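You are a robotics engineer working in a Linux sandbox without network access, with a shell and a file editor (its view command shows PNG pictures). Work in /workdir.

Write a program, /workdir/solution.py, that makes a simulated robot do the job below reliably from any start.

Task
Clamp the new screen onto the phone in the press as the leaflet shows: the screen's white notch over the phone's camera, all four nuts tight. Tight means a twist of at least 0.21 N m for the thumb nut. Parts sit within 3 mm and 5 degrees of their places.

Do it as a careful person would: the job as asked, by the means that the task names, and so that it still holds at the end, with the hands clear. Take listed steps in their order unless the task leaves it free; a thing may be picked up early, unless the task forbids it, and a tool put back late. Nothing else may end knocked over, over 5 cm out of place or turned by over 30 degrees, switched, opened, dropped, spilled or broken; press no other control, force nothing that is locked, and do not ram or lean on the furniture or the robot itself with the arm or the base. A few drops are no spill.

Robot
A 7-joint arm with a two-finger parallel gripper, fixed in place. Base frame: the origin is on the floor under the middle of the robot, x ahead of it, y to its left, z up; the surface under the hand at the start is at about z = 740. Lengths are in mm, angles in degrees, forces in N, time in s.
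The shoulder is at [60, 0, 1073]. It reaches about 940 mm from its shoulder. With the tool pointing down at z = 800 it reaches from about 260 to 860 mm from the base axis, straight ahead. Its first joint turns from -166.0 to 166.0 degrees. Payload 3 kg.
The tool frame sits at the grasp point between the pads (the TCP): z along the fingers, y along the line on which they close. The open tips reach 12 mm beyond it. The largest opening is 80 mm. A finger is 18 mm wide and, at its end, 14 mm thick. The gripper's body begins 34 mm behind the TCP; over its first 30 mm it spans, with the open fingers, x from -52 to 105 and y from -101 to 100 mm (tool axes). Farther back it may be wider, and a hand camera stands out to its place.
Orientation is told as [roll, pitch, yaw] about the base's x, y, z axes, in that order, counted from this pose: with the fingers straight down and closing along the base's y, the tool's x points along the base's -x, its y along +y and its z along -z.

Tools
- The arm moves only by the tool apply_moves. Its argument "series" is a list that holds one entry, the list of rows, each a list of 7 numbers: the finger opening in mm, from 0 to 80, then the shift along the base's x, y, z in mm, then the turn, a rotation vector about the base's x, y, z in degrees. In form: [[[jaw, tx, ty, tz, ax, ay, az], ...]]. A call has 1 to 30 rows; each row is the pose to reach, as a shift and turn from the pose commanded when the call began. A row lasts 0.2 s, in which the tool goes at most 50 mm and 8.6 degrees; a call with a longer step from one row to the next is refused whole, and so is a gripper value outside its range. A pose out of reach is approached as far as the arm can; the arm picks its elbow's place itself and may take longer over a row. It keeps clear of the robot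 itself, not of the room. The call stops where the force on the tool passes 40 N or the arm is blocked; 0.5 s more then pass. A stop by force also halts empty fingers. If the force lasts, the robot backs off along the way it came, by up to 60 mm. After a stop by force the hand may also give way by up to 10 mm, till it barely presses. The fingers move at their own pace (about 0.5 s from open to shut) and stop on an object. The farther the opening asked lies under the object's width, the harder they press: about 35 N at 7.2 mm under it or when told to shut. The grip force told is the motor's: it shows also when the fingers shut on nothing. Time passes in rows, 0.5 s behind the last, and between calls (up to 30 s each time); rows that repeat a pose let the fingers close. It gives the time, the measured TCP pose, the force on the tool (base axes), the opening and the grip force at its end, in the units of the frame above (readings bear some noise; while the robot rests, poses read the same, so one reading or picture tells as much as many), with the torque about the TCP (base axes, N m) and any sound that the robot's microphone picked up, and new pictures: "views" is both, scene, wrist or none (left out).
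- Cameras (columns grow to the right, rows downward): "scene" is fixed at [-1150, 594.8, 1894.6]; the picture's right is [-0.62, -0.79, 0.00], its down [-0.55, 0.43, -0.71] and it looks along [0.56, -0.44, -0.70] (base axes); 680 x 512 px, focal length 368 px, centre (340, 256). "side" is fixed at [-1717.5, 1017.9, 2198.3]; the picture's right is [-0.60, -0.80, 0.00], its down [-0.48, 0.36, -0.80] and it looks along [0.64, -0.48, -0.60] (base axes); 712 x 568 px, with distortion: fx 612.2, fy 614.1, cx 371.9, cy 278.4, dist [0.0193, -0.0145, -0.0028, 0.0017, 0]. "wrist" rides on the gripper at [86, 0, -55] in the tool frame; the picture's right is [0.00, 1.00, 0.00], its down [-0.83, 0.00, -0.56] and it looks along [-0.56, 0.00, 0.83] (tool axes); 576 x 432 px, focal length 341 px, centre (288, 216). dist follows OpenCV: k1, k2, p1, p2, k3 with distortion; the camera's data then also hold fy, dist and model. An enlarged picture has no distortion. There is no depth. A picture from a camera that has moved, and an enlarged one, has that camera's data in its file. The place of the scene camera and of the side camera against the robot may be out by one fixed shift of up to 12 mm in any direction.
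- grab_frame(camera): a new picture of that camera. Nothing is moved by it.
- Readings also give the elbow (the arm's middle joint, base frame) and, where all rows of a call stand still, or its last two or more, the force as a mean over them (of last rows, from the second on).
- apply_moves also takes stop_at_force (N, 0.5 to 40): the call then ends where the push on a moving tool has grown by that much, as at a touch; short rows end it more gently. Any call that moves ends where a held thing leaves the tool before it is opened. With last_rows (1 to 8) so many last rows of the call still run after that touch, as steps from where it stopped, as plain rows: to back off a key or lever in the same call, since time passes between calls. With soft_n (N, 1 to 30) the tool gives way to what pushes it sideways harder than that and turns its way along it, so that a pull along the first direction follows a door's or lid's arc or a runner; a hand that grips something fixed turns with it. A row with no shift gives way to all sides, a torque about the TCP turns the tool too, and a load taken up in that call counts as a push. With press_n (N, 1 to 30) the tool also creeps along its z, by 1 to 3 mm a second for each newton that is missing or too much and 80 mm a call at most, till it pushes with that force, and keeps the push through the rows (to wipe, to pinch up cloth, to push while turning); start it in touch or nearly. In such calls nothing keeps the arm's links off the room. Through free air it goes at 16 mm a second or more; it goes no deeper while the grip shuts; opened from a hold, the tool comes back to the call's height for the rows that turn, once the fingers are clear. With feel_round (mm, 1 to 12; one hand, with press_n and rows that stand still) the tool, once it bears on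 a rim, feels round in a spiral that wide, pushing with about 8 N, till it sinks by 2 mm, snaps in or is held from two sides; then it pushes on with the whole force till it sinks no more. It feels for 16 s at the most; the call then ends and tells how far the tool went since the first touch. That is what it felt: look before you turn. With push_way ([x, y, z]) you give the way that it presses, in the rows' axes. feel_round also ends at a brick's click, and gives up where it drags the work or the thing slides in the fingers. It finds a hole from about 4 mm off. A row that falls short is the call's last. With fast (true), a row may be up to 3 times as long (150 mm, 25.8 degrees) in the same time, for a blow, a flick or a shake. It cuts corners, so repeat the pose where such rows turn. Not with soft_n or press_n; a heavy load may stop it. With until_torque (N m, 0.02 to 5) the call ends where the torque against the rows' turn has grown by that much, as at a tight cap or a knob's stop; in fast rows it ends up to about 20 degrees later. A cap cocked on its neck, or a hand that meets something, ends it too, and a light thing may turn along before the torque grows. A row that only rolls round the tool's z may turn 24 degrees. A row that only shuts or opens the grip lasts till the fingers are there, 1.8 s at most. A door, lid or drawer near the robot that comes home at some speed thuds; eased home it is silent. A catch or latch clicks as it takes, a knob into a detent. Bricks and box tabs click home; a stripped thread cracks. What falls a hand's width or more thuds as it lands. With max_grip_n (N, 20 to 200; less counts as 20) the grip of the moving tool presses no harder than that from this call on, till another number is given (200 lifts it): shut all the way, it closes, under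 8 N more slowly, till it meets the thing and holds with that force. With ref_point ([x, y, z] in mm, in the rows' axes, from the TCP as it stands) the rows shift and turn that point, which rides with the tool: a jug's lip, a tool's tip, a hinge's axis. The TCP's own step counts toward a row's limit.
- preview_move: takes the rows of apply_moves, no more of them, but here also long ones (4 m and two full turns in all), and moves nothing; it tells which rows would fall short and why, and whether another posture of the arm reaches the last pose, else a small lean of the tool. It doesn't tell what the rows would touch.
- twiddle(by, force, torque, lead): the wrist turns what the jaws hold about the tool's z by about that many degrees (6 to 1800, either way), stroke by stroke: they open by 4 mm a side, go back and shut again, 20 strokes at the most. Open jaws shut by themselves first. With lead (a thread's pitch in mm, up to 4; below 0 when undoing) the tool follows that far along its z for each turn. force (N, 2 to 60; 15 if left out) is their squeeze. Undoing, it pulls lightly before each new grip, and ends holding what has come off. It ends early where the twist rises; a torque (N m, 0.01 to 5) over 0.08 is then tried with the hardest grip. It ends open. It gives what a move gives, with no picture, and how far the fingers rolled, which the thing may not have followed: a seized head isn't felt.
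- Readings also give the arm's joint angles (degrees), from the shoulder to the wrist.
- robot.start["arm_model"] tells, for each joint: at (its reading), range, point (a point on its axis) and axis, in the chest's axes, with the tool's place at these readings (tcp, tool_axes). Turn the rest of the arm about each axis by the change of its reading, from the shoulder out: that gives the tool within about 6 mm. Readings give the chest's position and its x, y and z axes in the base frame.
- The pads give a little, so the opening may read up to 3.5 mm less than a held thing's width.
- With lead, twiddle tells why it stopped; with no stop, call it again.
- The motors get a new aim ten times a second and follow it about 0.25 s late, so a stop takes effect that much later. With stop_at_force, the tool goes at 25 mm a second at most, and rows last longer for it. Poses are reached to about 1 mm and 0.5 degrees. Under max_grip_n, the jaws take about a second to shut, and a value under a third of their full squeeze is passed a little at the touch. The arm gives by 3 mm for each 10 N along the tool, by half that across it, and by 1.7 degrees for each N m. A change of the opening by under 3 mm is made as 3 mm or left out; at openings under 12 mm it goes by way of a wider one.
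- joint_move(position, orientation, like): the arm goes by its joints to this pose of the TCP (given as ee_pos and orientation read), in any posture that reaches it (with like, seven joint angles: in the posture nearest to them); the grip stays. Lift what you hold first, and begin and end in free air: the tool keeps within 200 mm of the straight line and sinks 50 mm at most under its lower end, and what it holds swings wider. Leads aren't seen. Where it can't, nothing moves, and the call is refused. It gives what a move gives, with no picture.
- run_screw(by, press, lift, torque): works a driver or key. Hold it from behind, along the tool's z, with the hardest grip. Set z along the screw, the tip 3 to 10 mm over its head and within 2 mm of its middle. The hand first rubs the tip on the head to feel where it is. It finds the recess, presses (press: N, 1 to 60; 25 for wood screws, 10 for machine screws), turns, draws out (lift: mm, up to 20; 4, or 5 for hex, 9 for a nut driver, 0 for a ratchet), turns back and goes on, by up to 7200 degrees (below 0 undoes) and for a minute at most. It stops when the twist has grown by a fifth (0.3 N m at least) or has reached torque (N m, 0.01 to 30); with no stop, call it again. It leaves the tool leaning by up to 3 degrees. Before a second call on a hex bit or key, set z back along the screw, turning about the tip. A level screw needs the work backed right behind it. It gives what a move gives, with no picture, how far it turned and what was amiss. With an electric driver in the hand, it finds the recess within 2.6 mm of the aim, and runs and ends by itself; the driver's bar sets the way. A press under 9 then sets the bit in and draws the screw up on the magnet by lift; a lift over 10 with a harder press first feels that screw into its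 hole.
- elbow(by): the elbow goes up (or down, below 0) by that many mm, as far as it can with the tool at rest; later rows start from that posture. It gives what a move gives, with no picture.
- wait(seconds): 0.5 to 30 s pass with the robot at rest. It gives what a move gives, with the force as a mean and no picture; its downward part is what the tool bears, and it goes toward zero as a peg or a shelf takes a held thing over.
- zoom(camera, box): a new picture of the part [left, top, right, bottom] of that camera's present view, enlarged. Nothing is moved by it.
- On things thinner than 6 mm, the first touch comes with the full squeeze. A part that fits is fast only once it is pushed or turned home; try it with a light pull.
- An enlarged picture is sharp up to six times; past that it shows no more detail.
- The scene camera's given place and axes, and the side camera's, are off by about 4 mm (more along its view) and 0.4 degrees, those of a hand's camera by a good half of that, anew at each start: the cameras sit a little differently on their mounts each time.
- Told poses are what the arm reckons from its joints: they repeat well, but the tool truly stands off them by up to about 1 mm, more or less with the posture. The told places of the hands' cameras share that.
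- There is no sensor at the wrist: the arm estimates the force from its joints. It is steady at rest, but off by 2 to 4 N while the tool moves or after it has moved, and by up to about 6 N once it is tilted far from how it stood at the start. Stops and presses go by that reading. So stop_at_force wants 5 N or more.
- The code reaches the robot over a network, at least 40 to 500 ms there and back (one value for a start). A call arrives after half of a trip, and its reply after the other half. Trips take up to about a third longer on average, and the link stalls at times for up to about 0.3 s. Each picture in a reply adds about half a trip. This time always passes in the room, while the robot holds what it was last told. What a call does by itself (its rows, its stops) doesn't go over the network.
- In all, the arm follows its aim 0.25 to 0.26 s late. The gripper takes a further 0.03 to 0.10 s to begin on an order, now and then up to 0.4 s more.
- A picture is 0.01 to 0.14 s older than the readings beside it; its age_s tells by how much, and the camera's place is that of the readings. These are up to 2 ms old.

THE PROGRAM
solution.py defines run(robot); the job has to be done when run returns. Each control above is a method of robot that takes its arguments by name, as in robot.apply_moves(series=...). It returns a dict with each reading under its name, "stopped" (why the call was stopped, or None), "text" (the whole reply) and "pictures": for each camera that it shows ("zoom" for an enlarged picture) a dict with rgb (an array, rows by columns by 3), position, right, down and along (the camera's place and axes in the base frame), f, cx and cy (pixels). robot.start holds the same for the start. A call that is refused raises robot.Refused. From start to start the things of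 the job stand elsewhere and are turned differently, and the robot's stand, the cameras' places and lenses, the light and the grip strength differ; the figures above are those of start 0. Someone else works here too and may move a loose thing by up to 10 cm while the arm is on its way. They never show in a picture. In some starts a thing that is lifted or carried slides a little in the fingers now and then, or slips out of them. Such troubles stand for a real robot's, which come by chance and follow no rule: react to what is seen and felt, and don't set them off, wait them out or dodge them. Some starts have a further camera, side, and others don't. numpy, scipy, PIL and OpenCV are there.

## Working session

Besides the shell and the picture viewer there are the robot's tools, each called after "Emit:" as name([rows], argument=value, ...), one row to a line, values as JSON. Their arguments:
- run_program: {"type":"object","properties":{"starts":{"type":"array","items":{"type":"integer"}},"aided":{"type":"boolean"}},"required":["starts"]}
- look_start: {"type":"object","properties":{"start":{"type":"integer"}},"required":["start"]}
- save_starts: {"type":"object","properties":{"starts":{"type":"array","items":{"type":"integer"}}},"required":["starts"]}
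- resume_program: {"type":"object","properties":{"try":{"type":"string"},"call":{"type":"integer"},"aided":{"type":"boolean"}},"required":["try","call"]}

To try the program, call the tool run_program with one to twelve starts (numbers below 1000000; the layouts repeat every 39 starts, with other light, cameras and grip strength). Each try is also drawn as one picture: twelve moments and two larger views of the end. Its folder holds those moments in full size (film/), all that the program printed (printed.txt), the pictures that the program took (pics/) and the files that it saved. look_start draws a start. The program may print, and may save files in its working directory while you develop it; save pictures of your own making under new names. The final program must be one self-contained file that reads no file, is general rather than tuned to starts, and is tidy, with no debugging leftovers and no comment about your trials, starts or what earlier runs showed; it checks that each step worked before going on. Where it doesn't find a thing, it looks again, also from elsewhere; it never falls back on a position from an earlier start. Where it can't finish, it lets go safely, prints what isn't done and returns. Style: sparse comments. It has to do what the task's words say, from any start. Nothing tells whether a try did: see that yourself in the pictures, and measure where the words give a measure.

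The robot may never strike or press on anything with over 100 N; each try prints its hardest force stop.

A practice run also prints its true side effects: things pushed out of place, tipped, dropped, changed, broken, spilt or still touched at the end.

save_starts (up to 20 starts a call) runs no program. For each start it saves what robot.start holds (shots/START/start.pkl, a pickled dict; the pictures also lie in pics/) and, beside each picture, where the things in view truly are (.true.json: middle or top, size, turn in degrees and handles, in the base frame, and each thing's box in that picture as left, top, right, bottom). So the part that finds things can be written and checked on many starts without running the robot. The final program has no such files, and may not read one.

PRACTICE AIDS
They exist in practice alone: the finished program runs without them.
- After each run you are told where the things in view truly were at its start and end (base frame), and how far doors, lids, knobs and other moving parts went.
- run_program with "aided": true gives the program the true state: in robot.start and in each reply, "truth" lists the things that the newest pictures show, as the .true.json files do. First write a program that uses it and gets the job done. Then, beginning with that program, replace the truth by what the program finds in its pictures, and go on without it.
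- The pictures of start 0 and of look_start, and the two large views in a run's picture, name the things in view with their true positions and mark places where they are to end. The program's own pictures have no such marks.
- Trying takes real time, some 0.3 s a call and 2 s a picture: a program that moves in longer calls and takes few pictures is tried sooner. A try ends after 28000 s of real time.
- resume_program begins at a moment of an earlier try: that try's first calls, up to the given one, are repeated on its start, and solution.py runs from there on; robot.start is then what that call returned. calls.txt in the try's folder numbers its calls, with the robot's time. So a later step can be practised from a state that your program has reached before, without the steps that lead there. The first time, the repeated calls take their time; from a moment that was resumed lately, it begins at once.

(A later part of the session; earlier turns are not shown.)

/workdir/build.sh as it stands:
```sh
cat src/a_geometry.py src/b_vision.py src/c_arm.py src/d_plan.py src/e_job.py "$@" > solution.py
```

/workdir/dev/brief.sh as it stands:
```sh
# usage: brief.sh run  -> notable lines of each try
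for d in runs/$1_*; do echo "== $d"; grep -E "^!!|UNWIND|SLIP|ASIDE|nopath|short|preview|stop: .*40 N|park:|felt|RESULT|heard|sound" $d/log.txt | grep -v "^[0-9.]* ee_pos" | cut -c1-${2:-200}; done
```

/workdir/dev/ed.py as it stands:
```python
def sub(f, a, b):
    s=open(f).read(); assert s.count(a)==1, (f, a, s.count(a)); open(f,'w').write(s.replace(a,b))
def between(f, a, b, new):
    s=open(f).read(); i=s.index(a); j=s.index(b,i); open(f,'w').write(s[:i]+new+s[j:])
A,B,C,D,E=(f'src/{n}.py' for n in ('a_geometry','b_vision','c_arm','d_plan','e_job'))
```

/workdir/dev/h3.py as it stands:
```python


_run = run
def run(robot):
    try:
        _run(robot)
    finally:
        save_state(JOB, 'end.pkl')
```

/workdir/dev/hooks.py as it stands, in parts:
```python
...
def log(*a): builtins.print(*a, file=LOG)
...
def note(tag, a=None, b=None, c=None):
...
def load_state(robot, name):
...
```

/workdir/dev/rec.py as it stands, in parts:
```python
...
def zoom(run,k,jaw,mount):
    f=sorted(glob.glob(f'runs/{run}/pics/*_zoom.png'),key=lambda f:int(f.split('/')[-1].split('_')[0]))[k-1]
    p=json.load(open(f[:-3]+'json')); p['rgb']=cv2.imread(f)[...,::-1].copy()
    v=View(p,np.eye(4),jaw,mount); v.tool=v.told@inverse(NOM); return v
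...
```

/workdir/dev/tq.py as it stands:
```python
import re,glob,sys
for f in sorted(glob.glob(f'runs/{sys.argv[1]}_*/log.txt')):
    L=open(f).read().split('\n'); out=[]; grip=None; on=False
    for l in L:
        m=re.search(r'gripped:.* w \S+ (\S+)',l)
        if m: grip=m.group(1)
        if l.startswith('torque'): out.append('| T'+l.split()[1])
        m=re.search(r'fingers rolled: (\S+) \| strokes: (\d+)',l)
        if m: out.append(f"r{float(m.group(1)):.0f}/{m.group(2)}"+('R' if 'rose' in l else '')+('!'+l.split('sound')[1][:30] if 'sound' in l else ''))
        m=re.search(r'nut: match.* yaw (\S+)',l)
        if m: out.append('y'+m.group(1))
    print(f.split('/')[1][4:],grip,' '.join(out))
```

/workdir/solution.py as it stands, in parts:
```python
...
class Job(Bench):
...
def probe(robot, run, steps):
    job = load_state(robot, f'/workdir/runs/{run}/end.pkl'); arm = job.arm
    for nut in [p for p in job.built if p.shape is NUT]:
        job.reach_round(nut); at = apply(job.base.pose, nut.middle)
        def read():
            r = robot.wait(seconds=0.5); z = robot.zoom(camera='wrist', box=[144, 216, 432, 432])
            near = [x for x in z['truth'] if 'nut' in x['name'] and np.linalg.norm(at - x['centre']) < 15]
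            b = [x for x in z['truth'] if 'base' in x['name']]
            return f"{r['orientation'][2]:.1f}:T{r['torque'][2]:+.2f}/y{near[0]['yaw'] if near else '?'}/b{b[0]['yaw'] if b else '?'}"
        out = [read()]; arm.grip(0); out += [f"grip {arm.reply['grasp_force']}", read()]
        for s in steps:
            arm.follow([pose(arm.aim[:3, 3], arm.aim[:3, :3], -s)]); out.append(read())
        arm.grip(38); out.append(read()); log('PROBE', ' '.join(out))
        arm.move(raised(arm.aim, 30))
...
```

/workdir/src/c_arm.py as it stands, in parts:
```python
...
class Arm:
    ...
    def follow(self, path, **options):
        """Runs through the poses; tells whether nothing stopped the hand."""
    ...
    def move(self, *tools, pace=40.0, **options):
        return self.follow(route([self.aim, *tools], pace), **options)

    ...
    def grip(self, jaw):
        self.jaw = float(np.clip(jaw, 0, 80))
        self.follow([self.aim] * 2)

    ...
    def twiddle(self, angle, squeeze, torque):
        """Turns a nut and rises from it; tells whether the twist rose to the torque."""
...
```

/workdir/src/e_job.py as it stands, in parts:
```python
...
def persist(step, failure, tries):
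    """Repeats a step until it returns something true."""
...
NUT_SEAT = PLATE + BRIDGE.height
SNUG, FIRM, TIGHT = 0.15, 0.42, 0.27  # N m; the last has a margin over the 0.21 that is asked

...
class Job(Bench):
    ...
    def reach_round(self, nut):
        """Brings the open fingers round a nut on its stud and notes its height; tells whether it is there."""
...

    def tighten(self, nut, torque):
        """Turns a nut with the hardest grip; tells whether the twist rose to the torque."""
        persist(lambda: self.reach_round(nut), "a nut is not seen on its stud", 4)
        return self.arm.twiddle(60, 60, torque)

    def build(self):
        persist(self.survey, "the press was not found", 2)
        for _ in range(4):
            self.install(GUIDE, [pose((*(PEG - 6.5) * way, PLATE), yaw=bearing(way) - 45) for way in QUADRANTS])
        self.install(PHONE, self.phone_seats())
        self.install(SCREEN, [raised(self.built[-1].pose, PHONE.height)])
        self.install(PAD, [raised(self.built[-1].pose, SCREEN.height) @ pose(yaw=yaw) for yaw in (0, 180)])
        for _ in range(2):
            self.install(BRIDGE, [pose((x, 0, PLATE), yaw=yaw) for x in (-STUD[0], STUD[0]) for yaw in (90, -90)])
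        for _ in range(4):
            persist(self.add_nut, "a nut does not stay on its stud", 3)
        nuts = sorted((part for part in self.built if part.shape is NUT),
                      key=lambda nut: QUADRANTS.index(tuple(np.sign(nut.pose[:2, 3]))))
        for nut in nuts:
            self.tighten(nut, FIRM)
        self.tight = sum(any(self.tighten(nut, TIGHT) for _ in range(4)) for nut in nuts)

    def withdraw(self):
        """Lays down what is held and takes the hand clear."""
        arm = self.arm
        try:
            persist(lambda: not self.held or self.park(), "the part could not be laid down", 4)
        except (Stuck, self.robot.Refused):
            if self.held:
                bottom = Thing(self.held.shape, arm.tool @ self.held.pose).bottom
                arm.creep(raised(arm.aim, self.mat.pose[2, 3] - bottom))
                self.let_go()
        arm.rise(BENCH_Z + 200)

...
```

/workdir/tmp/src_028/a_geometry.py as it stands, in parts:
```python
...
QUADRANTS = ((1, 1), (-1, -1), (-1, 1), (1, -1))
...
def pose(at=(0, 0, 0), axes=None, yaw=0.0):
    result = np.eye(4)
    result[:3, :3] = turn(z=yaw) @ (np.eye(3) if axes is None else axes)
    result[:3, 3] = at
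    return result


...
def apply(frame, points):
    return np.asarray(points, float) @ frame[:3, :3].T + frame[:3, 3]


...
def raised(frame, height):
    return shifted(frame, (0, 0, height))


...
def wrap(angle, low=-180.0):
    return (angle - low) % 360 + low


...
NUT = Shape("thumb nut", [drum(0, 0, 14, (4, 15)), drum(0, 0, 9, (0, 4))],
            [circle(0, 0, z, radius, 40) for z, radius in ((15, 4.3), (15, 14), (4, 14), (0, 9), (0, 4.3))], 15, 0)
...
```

```bash
cd /workdir && cat > dev/h5.py <<'EOF'

def probe(robot, run):
    job = load_state(robot, f'/workdir/runs/{run}/end.pkl'); arm = job.arm
    nuts = [p for p in job.built if p.shape is NUT]
    def yaw(nut):
        at = apply(job.base.pose, nut.middle); z = robot.zoom(camera='wrist', box=[144, 216, 432, 432])
        near = [x for x in z['truth'] if 'nut' in x['name'] and np.linalg.norm(at - x['centre']) < 15]
        b = [x for x in z['truth'] if 'base' in x['name']]
        return f"y{wrap(near[0]['yaw'] - b[0]['yaw']):.0f}" if near and b else '?'
    def tw(by, force, torque):
        home = arm.aim
        r = robot.twiddle(by=by, force=force, torque=torque); arm.note(r); arm.jaw = 40.0
        s = ' '.join(l for l in r['text'].split('\n') if 'rolled' in l or 'sound' in l).replace('fingers rolled: ', 'r') + ('R' if 'twist' in (r['stopped'] or '') else '')
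        arm.move(raised(arm.aim, 0)); arm.move(home)
        return f"[{by},{torque}] {s}"
    def loosen(a):
        arm.grip(0); home = arm.aim; arm.move(pose(home[:3, 3], home[:3, :3], a)); arm.grip(40); arm.move(home)
    # A: widths round the nut while slipping
    nut = nuts[0]; job.reach_round(nut); out = [yaw(nut)]; arm.grip(0)
    for k in range(24):
        arm.follow([pose(arm.aim[:3, 3], arm.aim[:3, :3], -3)]); out.append(f"{arm.reply['orientation'][2]:.0f}:{arm.width}/{arm.reply['torque'][2]:+.2f}")
    arm.grip(40); out.append(yaw(nut)); log('PROBE A', ' '.join(out)); arm.move(raised(arm.aim, 30))
    # B: hardest twist
    nut = nuts[1]; job.reach_round(nut); out = [yaw(nut)]
    for by, t in ((60, 0.6), (60, 0.8), (90, 3), (90, 3)): out += [tw(by, 60, t), yaw(nut)]
    log('PROBE B', ' '.join(out)); arm.move(raised(arm.aim, 30))
    # C: stop limit against angle
    for nut in nuts[2:]:
        job.reach_round(nut); out = [yaw(nut)]
        for t in (0.1, 0.2, 0.3, 0.45, 0.7):
            loosen(65); out += ['|', yaw(nut), tw(120, 15, t), yaw(nut)]
        log('PROBE C', ' '.join(out)); arm.move(raised(arm.aim, 30))
def run(robot): probe(robot, '031_start11')
EOF
sh build.sh dev/hooks.py dev/h5.py; tail -1 runs/031_start11/calls.txt
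```

```text
458 1313.6 s apply_moves
```

Emit:
resume_program(try="031_start11", call=458, aided=true)

```text
start 11: the program ran to its end; ended at 1636 s after 157 calls; force stops 0; side effects: none; picture: runs/033_start11/film.png
truly, at the start (base frame, mm): press base middle [359.0, 501.0, 773.0], turned -32.0 degrees; corner guide middle [207.0, 501.0, 756.0], turned -136.0 degrees; corner guide middle [53.0, 698.0, 756.0], turned 175.0 degrees; corner guide middle [115.0, 395.0, 756.0], turned -68.0 degrees; corner guide middle [45.0, 626.0, 756.0], turned -175.0 degrees; screenless phone middle [240.0, 658.0, 750.0], turned -41.0 degrees; new screen middle [166.0, 583.0, 755.0], turned -45.0 degrees; rubber press pad middle [592.0, 346.0, 751.0], turned -61.0 degrees; clamp bridge middle [194.0, 400.0, 762.0], turned 64.0 degrees; clamp bridge middle [448.0, 186.0, 762.0], turned -83.0 degrees; thumb nut middle [462.0, 83.0, 753.0], turned -72.0 degrees; thumb nut middle [636.0, 253.0, 753.0], turned 15.0 degrees; thumb nut middle [346.0, 188.0, 753.0], turned -76.0 degrees; thumb nut middle [613.0, 186.0, 753.0], turned -138.0 degrees; grey work mat middle [318.0, 431.0, 747.0], turned -45.0 degrees
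truly, at the end (base frame, mm): press base middle [358.0, 503.0, 773.0], turned -32.0 degrees; corner guide middle [424.0, 494.0, 768.0], turned -31.0 degrees; corner guide middle [291.0, 511.0, 768.0], turned 146.0 degrees; corner guide middle [322.0, 559.0, 768.0], turned 58.0 degrees; corner guide middle [394.0, 446.0, 768.0], turned -123.0 degrees; screenless phone middle [358.0, 502.0, 762.0], turned -32.0 degrees; new screen middle [358.0, 502.0, 768.0], turned -32.0 degrees; rubber press pad middle [357.0, 502.0, 774.0], turned -32.0 degrees; clamp bridge middle [380.0, 489.0, 774.0], turned -33.0 degrees; clamp bridge middle [335.0, 517.0, 774.0], turned -33.0 degrees; thumb nut middle [402.0, 524.0, 797.0], turned -30.0 degrees; thumb nut middle [313.0, 481.0, 797.0], turned 37.0 degrees; thumb nut middle [357.0, 453.0, 797.0], turned -94.0 degrees; thumb nut middle [358.0, 552.0, 797.0], turned -93.0 degrees; grey work mat middle [318.0, 432.0, 747.0], turned -45.0 degrees; screen press leaflet middle [471.0, 725.0, 873.0], turned -47.0 degrees
```

```bash
cd /workdir; grep -E "PROBE|sound" runs/033_start11/log.txt | cut -c1-900
```

```text
PROBE A y-43 -176:26.6/+0.03 -179:26.2/+0.09 178:25.9/+0.15 174:25.2/+0.00 172:25.2/+0.43 169:25.2/+0.55 167:25.2/+0.67 164:25.2/+0.66 161:25.2/+0.72 158:25.2/+0.60 155:25.2/+0.64 152:25.5/+0.86 149:25.9/+0.70 146:26.2/+0.71 143:26.6/+0.44 140:26.9/+0.29 136:26.9/+0.58 133:26.9/+0.63 130:26.9/+0.29 127:26.9/+0.25 124:26.9/+0.18 121:26.6/+0.18 118:26.2/+0.12 115:25.9/+0.13 y-62
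PROBE B y91 [60,0.6] r21.0R y77 [60,0.8] r60.0 y72 [90,3] r90.0 y71 [90,3] r90.0 y70
PROBE C y-70 | y-5 [120,0.1] r42.0R y-56 | y-1 [120,0.2] r56.0R y-54 | y10 [120,0.3] r82.0R y-63 | y-1 [120,0.45] r120.0 y-60 | y-1 [120,0.7] r120.0 y-60
PROBE C y0 | y65 [120,0.1] r41.0R y9 | y75 [120,0.2] r82.0R y2 | y67 [120,0.3] r120.0 y2 | y67 [120,0.45] r120.0 y1 | y67 [120,0.7] r120.0 y2
```

```bash
cd /workdir && python3 - <<'EOF'
exec(open('dev/ed.py').read())
sub(E,"SNUG, FIRM, TIGHT = 0.15, 0.42, 0.27  # N m; the last has a margin over the 0.21 that is asked",
"SNUG, TIGHT = 0.15, 0.27  # N m; the latter has a margin over the 0.21 that is asked")
between(E,"    def tighten(self, nut, torque):","    def build(self):",'''    def turn_nut(self, nut, squeeze, torque):
        """Gives a nut a quarter turn or less; tells whether the twist rose to the torque."""
        persist(lambda: self.reach_round(nut), "a nut is not seen on its stud", 4)
        return self.arm.twiddle(90, squeeze, torque)

    def tighten(self):
        """Tightens the nuts crosswise."""
        nuts = sorted((part for part in self.built if part.shape is NUT),
                      key=lambda nut: QUADRANTS.index(tuple(np.sign(nut.pose[:2, 3]))))
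        for nut in nuts:
            self.tight += any(self.turn_nut(nut, 60, TIGHT) for _ in range(4))
        # The wrist springs back from a stop, so the last turn goes on until the fingers slip, at 0.4 to 0.6 N m.
        for nut in nuts:
            self.turn_nut(nut, 28, 1.0)

''')
between(E,'''        nuts = sorted((part for part in self.built if part.shape is NUT),
                      key=lambda nut: QUADRANTS.index(tuple(np.sign(nut.pose[:2, 3]))))
        for nut in nuts:
            self.tighten(nut, FIRM)''',"    def withdraw(self):",'''        self.tighten()

''')
EOF
sed -n '/def turn_nut/,/def withdraw/p' src/e_job.py; sh build.sh dev/hooks.py dev/h3.py
```

```text
    def turn_nut(self, nut, squeeze, torque):
        """Gives a nut a quarter turn or less; tells whether the twist rose to the torque."""
        persist(lambda: self.reach_round(nut), "a nut is not seen on its stud", 4)
        return self.arm.twiddle(90, squeeze, torque)

    def tighten(self):
        """Tightens the nuts crosswise."""
        nuts = sorted((part for part in self.built if part.shape is NUT),
                      key=lambda nut: QUADRANTS.index(tuple(np.sign(nut.pose[:2, 3]))))
        for nut in nuts:
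            self.tight += any(self.turn_nut(nut, 60, TIGHT) for _ in range(4))
        # The wrist springs back from a stop, so the last turn goes on until the fingers slip, at 0.4 to 0.6 N m.
        for nut in nuts:
            self.turn_nut(nut, 28, 1.0)

    def build(self):
        persist(self.survey, "the press was not found", 2)
        for _ in range(4):
            self.install(GUIDE, [pose((*(PEG - 6.5) * way, PLATE), yaw=bearing(way) - 45) for way in QUADRANTS])
        self.install(PHONE, self.phone_seats())
        self.install(SCREEN, [raised(self.built[-1].pose, PHONE.height)])
        self.install(PAD, [raised(self.built[-1].pose, SCREEN.height) @ pose(yaw=yaw) for yaw in (0, 180)])
        for _ in range(2):
            self.install(BRIDGE, [pose((x, 0, PLATE), yaw=yaw) for x in (-STUD[0], STUD[0]) for yaw in (90, -90)])
        for _ in range(4):
            persist(self.add_nut, "a nut does not stay on its stud", 3)
        self.tighten()

    def withdraw(self):
```

Emit:
run_program(starts=[14,17,18,20,21,25], aided=true)

```text
start 14: the program ran to its end; ended at 1535 s after 477 calls; force stops 0; side effects: none; picture: runs/034_start14/film.png
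truly, at the start (base frame, mm): press base middle [320.0, 419.0, 773.0], turned 82.0 degrees; corner guide middle [146.0, 332.0, 756.0], turned 36.0 degrees; corner guide middle [-62.0, 653.0, 756.0], turned -83.0 degrees; corner guide middle [109.0, 666.0, 756.0], turned -98.0 degrees; corner guide middle [-93.0, 578.0, 756.0], turned -135.0 degrees; screenless phone middle [205.0, 622.0, 750.0], turned -41.0 degrees; new screen middle [131.0, 548.0, 755.0], turned -45.0 degrees; rubber press pad middle [547.0, 302.0, 751.0], turned -37.0 degrees; clamp bridge middle [218.0, 286.0, 762.0], turned -127.0 degrees; clamp bridge middle [502.0, 232.0, 762.0], turned 46.0 degrees; thumb nut middle [428.0, 103.0, 753.0], turned 78.0 degrees; thumb nut middle [357.0, 145.0, 753.0], turned 35.0 degrees; thumb nut middle [467.0, 192.0, 753.0], turned 128.0 degrees; thumb nut middle [560.0, 83.0, 753.0], turned 132.0 degrees; grey work mat middle [283.0, 396.0, 747.0], turned -45.0 degrees; screen press leaflet middle [547.0, 556.0, 873.0], turned -48.0 degrees
truly, at the end (base frame, mm): press base middle [319.0, 417.0, 773.0], turned 82.0 degrees; corner guide middle [356.0, 474.0, 768.0], turned -9.0 degrees; corner guide middle [299.0, 481.0, 768.0], turned 82.0 degrees; corner guide middle [283.0, 360.0, 768.0], turned 169.0 degrees; corner guide middle [340.0, 353.0, 768.0], turned -97.0 degrees; screenless phone middle [319.0, 417.0, 762.0], turned -97.0 degrees; new screen middle [320.0, 415.0, 768.0], turned -98.0 degrees; rubber press pad middle [320.0, 416.0, 774.0], turned 82.0 degrees; clamp bridge middle [315.0, 391.0, 774.0], turned 83.0 degrees; clamp bridge middle [323.0, 443.0, 774.0], turned -98.0 degrees; thumb nut middle [365.0, 437.0, 797.0], turned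 98.0 degrees; thumb nut middle [281.0, 449.0, 797.0], turned 62.0 degrees; thumb nut middle [274.0, 397.0, 797.0], turned 150.0 degrees; thumb nut middle [357.0, 386.0, 797.0], turned 156.0 degrees; grey work mat middle [283.0, 396.0, 747.0], turned -45.0 degrees; screen press leaflet middle [547.0, 556.0, 873.0], turned -48.0 degrees
[289.4] Trying again: the screen was not seen where it had been.
[525.9] Trying again: the thumb nut has moved in the fingers.
[1534.5] The screen is clamped and all four nuts are tight.

start 17: the program ran to its end; ended at 1371 s after 439 calls; force stops 1, the hardest at 40 N; side effects: none; picture: runs/034_start17/film.png
truly, at the start (base frame, mm): press base middle [591.0, 60.0, 773.0], turned 174.0 degrees; corner guide middle [513.0, 336.0, 756.0], turned -57.0 degrees; corner guide middle [630.0, 464.0, 756.0], turned -101.0 degrees; corner guide middle [515.0, 464.0, 756.0], turned -104.0 degrees; corner guide middle [499.0, 542.0, 756.0], turned 85.0 degrees; screenless phone middle [692.0, 170.0, 750.0], turned 0.0 degrees; new screen middle [580.0, 345.0, 755.0], turned -90.0 degrees; rubber press pad middle [691.0, -220.0, 751.0], turned 162.0 degrees; clamp bridge middle [443.0, 117.0, 762.0], turned 144.0 degrees; clamp bridge middle [428.0, -78.0, 762.0], turned 156.0 degrees; thumb nut middle [707.0, -140.0, 753.0], turned 30.0 degrees; thumb nut middle [464.0, -234.0, 753.0], turned -81.0 degrees; thumb nut middle [621.0, -96.0, 753.0], turned 119.0 degrees; thumb nut middle [552.0, -92.0, 753.0], turned -75.0 degrees; grey work mat middle [580.0, 130.0, 747.0], turned -90.0 degrees
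truly, at the end (base frame, mm): press base middle [591.0, 61.0, 773.0], turned 174.0 degrees; corner guide middle [648.0, 27.0, 768.0], turned -96.0 degrees; corner guide middle [528.0, 39.0, 768.0], turned 174.0 degrees; corner guide middle [533.0, 96.0, 768.0], turned 85.0 degrees; corner guide middle [654.0, 83.0, 768.0], turned -5.0 degrees; screenless phone middle [591.0, 61.0, 762.0], turned -6.0 degrees; new screen middle [591.0, 61.0, 768.0], turned -6.0 degrees; rubber press pad middle [591.0, 61.0, 774.0], turned 174.0 degrees; clamp bridge middle [565.0, 64.0, 774.0], turned 174.0 degrees; clamp bridge middle [617.0, 58.0, 774.0], turned 174.0 degrees; thumb nut middle [612.0, 17.0, 797.0], turned 19.0 degrees; thumb nut middle [561.0, 22.0, 797.0], turned -56.0 degrees; thumb nut middle [621.0, 100.0, 797.0], turned 105.0 degrees; thumb nut middle [569.0, 106.0, 797.0], turned -92.0 degrees; grey work mat middle [580.0, 130.0, 747.0], turned -90.0 degrees; screen press leaflet middle [883.0, 220.0, 873.0], turned -86.0 degrees
[1371.0] The screen is clamped and all four nuts are tight.

start 18: the program ran to its end; ended at 1322 s after 449 calls; force stops 0; side effects: none; picture: runs/034_start18/film.png
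truly, at the start (base frame, mm): press base middle [389.0, 470.0, 773.0], turned 47.0 degrees; corner guide middle [85.0, 525.0, 756.0], turned 5.0 degrees; corner guide middle [182.0, 553.0, 756.0], turned 166.0 degrees; corner guide middle [101.0, 623.0, 756.0], turned 148.0 degrees; corner guide middle [63.0, 704.0, 756.0], turned 70.0 degrees; screenless phone middle [255.0, 704.0, 750.0], turned -67.0 degrees; new screen middle [202.0, 619.0, 755.0], turned -45.0 degrees; rubber press pad middle [569.0, 336.0, 751.0], turned -113.0 degrees; clamp bridge middle [404.0, 287.0, 762.0], turned 96.0 degrees; clamp bridge middle [458.0, 156.0, 762.0], turned 56.0 degrees; thumb nut middle [553.0, 202.0, 753.0], turned -168.0 degrees; thumb nut middle [644.0, 175.0, 753.0], turned 58.0 degrees; thumb nut middle [631.0, 255.0, 753.0], turned 179.0 degrees; thumb nut middle [696.0, 264.0, 753.0], turned 108.0 degrees
truly, at the end (base frame, mm): press base middle [389.0, 468.0, 773.0], turned 47.0 degrees; corner guide middle [451.0, 492.0, 768.0], turned -44.0 degrees; corner guide middle [326.0, 444.0, 768.0], turned 139.0 degrees; corner guide middle [410.0, 532.0, 768.0], turned 48.0 degrees; corner guide middle [368.0, 404.0, 768.0], turned -133.0 degrees; screenless phone middle [389.0, 468.0, 762.0], turned -134.0 degrees; new screen middle [390.0, 468.0, 768.0], turned -134.0 degrees; rubber press pad middle [389.0, 468.0, 774.0], turned -133.0 degrees; clamp bridge middle [371.0, 449.0, 774.0], turned -132.0 degrees; clamp bridge middle [408.0, 487.0, 774.0], turned -133.0 degrees; thumb nut middle [340.0, 478.0, 797.0], turned -128.0 degrees; thumb nut middle [402.0, 420.0, 797.0], turned 94.0 degrees; thumb nut middle [437.0, 458.0, 797.0], turned 173.0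 degrees; thumb nut middle [376.0, 516.0, 797.0], turned 143.0 degrees; grey work mat middle [354.0, 467.0, 747.0], turned -45.0 degrees; screen press leaflet middle [590.0, 709.0, 873.0], turned -39.0 degrees
[127.8] Trying again: the corner guide is not where it was.
[1322.3] The screen is clamped and all four nuts are tight.

start 20: the program ran to its end; ended at 1490 s after 537 calls; force stops 0; side effects: none; picture: runs/034_start20/film.png
truly, at the start (base frame, mm): press base middle [320.0, 349.0, 773.0], turned -166.0 degrees; corner guide middle [125.0, 643.0, 756.0], turned 23.0 degrees; corner guide middle [104.0, 393.0, 755.0], turned -159.0 degrees; corner guide middle [137.0, 435.0, 756.0], turned 89.0 degrees; corner guide middle [147.0, 526.0, 756.0], turned 55.0 degrees; screenless phone middle [327.0, 568.0, 750.0], turned 138.0 degrees; new screen middle [202.0, 548.0, 755.0], turned -45.0 degrees; rubber press pad middle [580.0, 318.0, 751.0], turned -48.0 degrees; clamp bridge middle [458.0, 272.0, 762.0], turned -60.0 degrees; clamp bridge middle [544.0, 195.0, 762.0], turned 85.0 degrees; thumb nut middle [554.0, -8.0, 753.0], turned 178.0 degrees; thumb nut middle [505.0, 76.0, 753.0], turned -92.0 degrees; thumb nut middle [600.0, 37.0, 753.0], turned 19.0 degrees; thumb nut middle [684.0, 226.0, 753.0], turned -165.0 degrees; grey work mat middle [354.0, 396.0, 747.0], turned -45.0 degrees
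truly, at the end (base frame, mm): press base middle [319.0, 349.0, 773.0], turned -166.0 degrees; corner guide middle [253.0, 362.0, 768.0], turned 106.0 degrees; corner guide middle [267.0, 307.0, 768.0], turned -163.0 degrees; corner guide middle [371.0, 391.0, 768.0], turned 13.0 degrees; corner guide middle [385.0, 336.0, 768.0], turned -75.0 degrees; screenless phone middle [319.0, 350.0, 762.0], turned 14.0 degrees; new screen middle [320.0, 350.0, 768.0], turned 14.0 degrees; rubber press pad middle [319.0, 349.0, 774.0], turned -166.0 degrees; clamp bridge middle [294.0, 342.0, 774.0], turned 15.0 degrees; clamp bridge middle [344.0, 355.0, 774.0], turned 14.0 degrees; thumb nut middle [284.0, 383.0, 797.0], turned -154.0 degrees; thumb nut middle [334.0, 396.0, 797.0], turned -89.0 degrees; thumb nut middle [304.0, 302.0, 797.0], turned 56.0 degrees; thumb nut middle [354.0, 314.0, 797.0], turned -173.0 degrees; grey work mat middle [354.0, 396.0, 747.0], turned -45.0 degrees; screen press leaflet middle [528.0, 646.0, 873.0], turned -42.0 degrees
[387.4] Trying again: the clamp bridge slipped out of the fingers.
[531.9] Trying again: the thumb nut slipped out of the fingers.
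[1490.0] The screen is clamped and all four nuts are tight.

start 21: the program ran to its end; ended at 1321 s after 437 calls; force stops 0; side effects: none; picture: runs/034_start21/film.png
truly, at the start (base frame, mm): press base middle [309.0, 449.0, 773.0], turned 165.0 degrees; corner guide middle [-39.0, 704.0, 756.0], turned 88.0 degrees; corner guide middle [-74.0, 567.0, 754.0], turned 36.0 degrees; corner guide middle [57.0, 719.0, 756.0], turned 126.0 degrees; corner guide middle [-92.0, 639.0, 756.0], turned -20.0 degrees; screenless phone middle [260.0, 666.0, 750.0], turned 163.0 degrees; new screen middle [135.0, 614.0, 755.0], turned -45.0 degrees; rubber press pad middle [616.0, 287.0, 751.0], turned 70.0 degrees; clamp bridge middle [120.0, 520.0, 762.0], turned -141.0 degrees; clamp bridge middle [350.0, 252.0, 762.0], turned -124.0 degrees; thumb nut middle [543.0, 358.0, 753.0], turned 45.0 degrees; thumb nut middle [581.0, 179.0, 753.0], turned -156.0 degrees; thumb nut middle [453.0, 84.0, 753.0], turned 36.0 degrees; thumb nut middle [407.0, 180.0, 753.0], turned 47.0 degrees; grey work mat middle [288.0, 462.0, 747.0], turned -45.0 degrees
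truly, at the end (base frame, mm): press base middle [309.0, 445.0, 773.0], turned 165.0 degrees; corner guide middle [258.0, 488.0, 768.0], turned 75.0 degrees; corner guide middle [375.0, 457.0, 768.0], turned -17.0 degrees; corner guide middle [243.0, 433.0, 768.0], turned 166.0 degrees; corner guide middle [360.0, 402.0, 768.0], turned -105.0 degrees; screenless phone middle [309.0, 445.0, 762.0], turned 165.0 degrees; new screen middle [310.0, 445.0, 768.0], turned 165.0 degrees; rubber press pad middle [309.0, 446.0, 774.0], turned 165.0 degrees; clamp bridge middle [335.0, 438.0, 774.0], turned 165.0 degrees; clamp bridge middle [284.0, 451.0, 774.0], turned 165.0 degrees; thumb nut middle [295.0, 492.0, 797.0], turned 56.0 degrees; thumb nut middle [323.0, 397.0, 797.0], turned -150.0 degrees; thumb nut middle [345.0, 479.0, 797.0], turned 85.0 degrees; thumb nut middle [273.0, 411.0, 797.0], turned 59.0 degrees; grey work mat middle [288.0, 462.0, 747.0], turned -45.0 degrees; screen press leaflet middle [481.0, 686.0, 873.0], turned -46.0 degrees
[1320.8] The screen is clamped and all four nuts are tight.

start 25: the program ran to its end; ended at 1431 s after 448 calls; force stops 1, the hardest at 40 N; side effects: none; picture: runs/034_start25/film.png
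truly, at the start (base frame, mm): press base middle [249.0, 419.0, 773.0], turned -19.0 degrees; corner guide middle [103.0, 718.0, 756.0], turned -62.0 degrees; corner guide middle [-36.0, 736.0, 756.0], turned 76.0 degrees; corner guide middle [7.0, 711.0, 756.0], turned -18.0 degrees; corner guide middle [-78.0, 669.0, 756.0], turned 45.0 degrees; screenless phone middle [158.0, 762.0, 750.0], turned -57.0 degrees; new screen middle [131.0, 619.0, 755.0], turned -45.0 degrees; rubber press pad middle [576.0, 362.0, 751.0], turned 22.0 degrees; clamp bridge middle [314.0, 272.0, 762.0], turned -35.0 degrees; clamp bridge middle [435.0, 272.0, 762.0], turned -48.0 degrees; thumb nut middle [419.0, 330.0, 753.0], turned -118.0 degrees; thumb nut middle [479.0, 209.0, 753.0], turned 44.0 degrees; thumb nut middle [619.0, 253.0, 753.0], turned -172.0 degrees; thumb nut middle [393.0, 174.0, 753.0], turned -166.0 degrees
truly, at the end (base frame, mm): press base middle [248.0, 419.0, 773.0], turned -19.0 degrees; corner guide middle [315.0, 425.0, 768.0], turned -20.0 degrees; corner guide middle [182.0, 411.0, 768.0], turned 160.0 degrees; corner guide middle [201.0, 466.0, 768.0], turned 72.0 degrees; corner guide middle [296.0, 371.0, 768.0], turned -111.0 degrees; screenless phone middle [249.0, 418.0, 762.0], turned -19.0 degrees; new screen middle [249.0, 418.0, 768.0], turned -19.0 degrees; rubber press pad middle [249.0, 419.0, 774.0], turned 160.0 degrees; clamp bridge middle [273.0, 410.0, 774.0], turned -19.0 degrees; clamp bridge middle [223.0, 427.0, 774.0], turned -20.0 degrees; thumb nut middle [259.0, 370.0, 797.0], turned -112.0 degrees; thumb nut middle [238.0, 467.0, 797.0], turned 84.0 degrees; thumb nut middle [210.0, 388.0, 797.0], turned -126.0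 degrees; thumb nut middle [287.0, 449.0, 797.0], turned -162.0 degrees; grey work mat middle [283.0, 467.0, 747.0], turned -45.0 degrees; screen press leaflet middle [545.0, 677.0, 873.0], turned -46.0 degrees
[268.6] Trying again: the screen is not where it was.
[1430.7] The screen is clamped and all four nuts are tight.
```

```bash
cd /workdir; sh dev/brief.sh 034 260; for s in 17 25; do grep -B5 -A4 "stop: .*40 N" runs/034_start$s/log.txt | cut -c1-260; echo; done; python3 dev/tq.py 034 | sed -E 's/r300\/[0-9] y[-0-9]+ r11[0-9]+\/[0-9] y[-0-9]+ r[0-9]+\/[0-9]R//g'
```

```text
== runs/034_start14
!! Trying again: the screen was not seen where it had been.
395.6   felt: off [-0.33 -2.41  0.8 ] [ 0.21 -0.04  0.2 ] F [1.6, 1.7, -0.3] w 52.7 40.7 q7 -17.2 stopped in row 6: it sank and bears again, or is held from two sides; 
!! Trying again: the thumb nut has moved in the fingers.
525.9   park: match 1.00 at [216.33 500.97 754.42] moved [0. 0. 0.] [0. 0. 0.]  #65
!! The screen is clamped and all four nuts are tight.
== runs/034_start17
218.1   felt: off [ 0.16  0.17 -0.02] [-0.12 -0.47 -0.23] F [1.1, 1.8, 1.8] w 25.5 29.5 q7 23.4 stopped in row 6: it sank and bears again, or is held from two sides; 
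1050.7     stop: stopped in row 13: the force on the tool passed its limit at 40 N (the readings are from after the stop); the  [560.5, 20.5, 812.5] [1.8, 0.8, 1.1]
!! The screen is clamped and all four nuts are tight.
== runs/034_start18
78.8   felt: off [-0.59 -0.2   0.14] [-0.28 -0.14 -0.07] F [-0.8, -1.7, 0.0] w 25.7 23.4 q7 23.2 stopped in row 6: it sank and bears again, or is held from two sides; 
!! Trying again: the corner guide is not where it was.
226.5   felt: off [-0.58 -0.79  0.12] [ 0.41 -0.29 -0.45] F [-1.7, -1.9, 1.6] w 25.7 23.1 q7 15.0 stopped in row 6: it sank and bears again, or is held from two sides; 
!! The screen is clamped and all four nuts are tight.
== runs/034_start20
136.0   park: match 1.00 at [120.14 503.2  757.06] moved [0. 0. 0.] [0. 0. 0.]  #22
330.4 UNWIND [88.1, 8.8, -53.3, 126.4, 0.8, 66.8, -20.5]
385.8 SLIP [495.9 234.8 810.9] w 0.0 stopped in row 6: the held thing left the tool; the commanded pose is now the measured one
!! Trying again: the clamp bridge slipped out of the fingers.
425.5   park: match 1.00 at [501.84 248.44 799.06] moved [0. 0. 0.] [0. 0. 0.]  #59
458.1   park: match 1.00 at [480.61 227.23 763.06] moved [0. 0. 0.] [0. 0. 0.]  #62
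530.3 SLIP [433.5 211.8 798.8] w 0.0 stopped in row 9: the held thing left the tool; the commanded pose is now the measured one
!! Trying again: the thumb nut slipped out of the fingers.
543.7 UNWIND [78.4, -17.4, -51.8, 144.7, -33.0, 41.2, -118.4]
1075.1 UNWIND [111.6, 6.5, -56.8, 157.9, 16.1, 19.3, 69.3]
!! The screen is clamped and all four nuts are tight.
== runs/034_start21
!! The screen is clamped and all four nuts are tight.
== runs/034_start25
!! Trying again: the screen is not where it was.
284.1 UNWIND [33.1, 32.6, 56.6, 103.6, -44.0, 54.9, -115.3]
1102.9     stop: stopped in row 14: the force on the tool passed its limit at 40 N (the readings are from after the stop); the  [210.5, 388.8, 812.8] [0.5, -2.2, 1.4]
!! The screen is clamped and all four nuts are tight.
1031.7   hover: match 1.00 at [ 463.97 -233.39  754.57] moved [-0.35 -0.07 -0.03] [-0.  0. -0.] err [-0.03  0.61  1.57] yaw -81 tilt 0 #83
1037.1   down: off [-0.17  0.09 -0.67] [-0.1   0.02  0.01] F [1.3, 1.2, 1.9] w 41.6 0.0 q7 -25.3 
1038.4   gripped: off [-0.17  0.19 -0.57] [-0.1   0.02  0.01] F [1.0, 1.0, 2.1] w 25.5 29.7 q7 -25.3 
1044.8   held: match 0.96 at [561.74  21.65 823.3 ] moved [-0.    0.67  0.34] [-0.13  0.29 -0.  ] err [-0.26  0.65  1.3 ] yaw -35 tilt 0 #84
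1044.8   base: match 0.91 at [590.79  60.65 774.63] moved [-0.28  0.36  0.25] [-0.    0.    0.13] err [-0.21 -0.35  1.63] yaw 175 tilt 0 #85
1050.7     stop: stopped in row 13: the force on the tool passed its limit at 40 N (the readings are from after the stop); the  [560.5, 20.5, 812.5] [1.8, 0.8, 1.1]
1050.7   seated: off [-0.41  0.07 -0.02] [ 0.01 -0.1  -0.25] F [1.8, 0.8, 1.1] w 25.5 29.0 q7 -28.1 stopped in row 13: the force on the tool passed its limit at 40 N (the
1068.4 ee_pos: [560.8, 20.8, 811.7] | orientation: [0.3, -0.3, -85.5] | torque: [-0.12, 0.13, 0.05] | gripper_width: 40.7 | stops so far: 1, the hardest at 40 N | fingers rolled: 300.0 | strokes: 3
1071.3   check: match 1.00 at [561.01  21.46 805.08] moved [-0.18  0.36 -1.05] [0.01 0.08 0.  ] err [0.01 0.46 1.08] yaw 27 tilt 0 #86
1078.4   base: match 0.96 at [591.1   60.64 774.04] moved [ 0.31 -0.01 -0.58] [-0.   0.  -0.1] err [ 0.1  -0.36  1.04] yaw 175 tilt 0 #87

1081.0   hover: match 0.99 at [620.45 254.08 754.39] moved [ 0.58 -0.18  0.1 ] [ 0. -0. -0.] err [1.45 1.08 1.39] yaw -172 tilt 0 #85
1086.5   down: off [ 0.05  0.32 -0.09] [-0.  0. -0.] F [0.4, -0.6, 1.6] w 42.0 0.1 q7 -11.0 
1087.9   gripped: off [ 0.15  0.32 -0.09] [-0.  0. -0.] F [0.4, -0.5, 1.4] w 26.3 41.2 q7 -11.0 
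1096.7   held: match 0.89 at [210.74 389.09 821.59] moved [-0.26  0.27 -0.11] [-0.04 -0.25 -0.  ] err [-0.26  2.09  0.59] yaw -111 tilt 0 #86
1096.7   base: match 0.72 at [249.05 419.61 774.3 ] moved [-0.33 -0.26  0.79] [ 0.   -0.    0.28] err [0.05 1.61 1.3 ] yaw -19 tilt 0 #87
1102.9     stop: stopped in row 14: the force on the tool passed its limit at 40 N (the readings are from after the stop); the  [210.5, 388.8, 812.8] [0.5, -2.2, 1.4]
1102.9   seated: off [-0.33  0.39 -0.3 ] [-0.04 -0.24  0.07] F [0.5, -2.2, 1.4] w 26.2 41.2 q7 -17.3 stopped in row 14: the force on the tool passed its limit at 40 N (the
1121.9 ee_pos: [210.7, 387.4, 812.0] | orientation: [0.0, 0.2, -19.1] | torque: [0.07, 0.11, 0.13] | gripper_width: 41.4 | stops so far: 1, the hardest at 40 N | fingers rolled: 300.0 | strokes: 3
1124.9   check: match 1.00 at [210.99 388.46 805.  ] moved [ 0.25  0.05 -0.8 ] [-0.18 -0.05 -0.  ] err [-0.01  1.46  1.  ] yaw -49 tilt 0 #88
1132.2   base: match 0.91 at [249.22 419.62 774.07] moved [ 0.17  0.01 -0.23] [-0.   -0.   -0.13] err [0.22 1.62 1.07] yaw -19 tilt 0 #89

start14 41.0  y163  y73  y115  y177 y73 r1/2R y177 r2/2R y163 r2/2R y115 r1/2R y71 r90/2 y163 r90/2 y161 r90/2 y112 r90/2
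start17 29.7  y-76  y123  y30  y-39 y123 r10/2R y-39 r11/2R y-76 r11/2R y30 r36/2R y107 r90/2 y-42 r90/2 y-79 r90/2 y23 r90/2
start18 22.8  y-110  y-172  y152  y103 y152 r12/2R y103 r11/2R y-110 r11/2R y-172 r11/2R y148 r90/2 y100 r90/2 y-118 r90/2 y-178 r90/2
start20 28.6  y-68  y-152  y78  y-134 y-68 r2/2R y78 r2/2R y-134 r2/2R y-151 r2/2R y-74 r90/2 y65 r90/2 y-141 r90/2 y-163 r90/2
start21 23.6  y72  y71  y-134  y99 y99 r22/2R y70 r11/2R y73 r11/2R y-134 r40/2R y95 r90/2 y68 r90/2 y66 r90/2 y-148 r90/2
start25 41.2  y-98  y-149  y98  y-118 y-149 r1/2R y-118 r1/2R y99 r1/2R y-98 r1/2R y-153 r90/2 y-117 r90/2 y87 r90/2 y-111 r90/2
```

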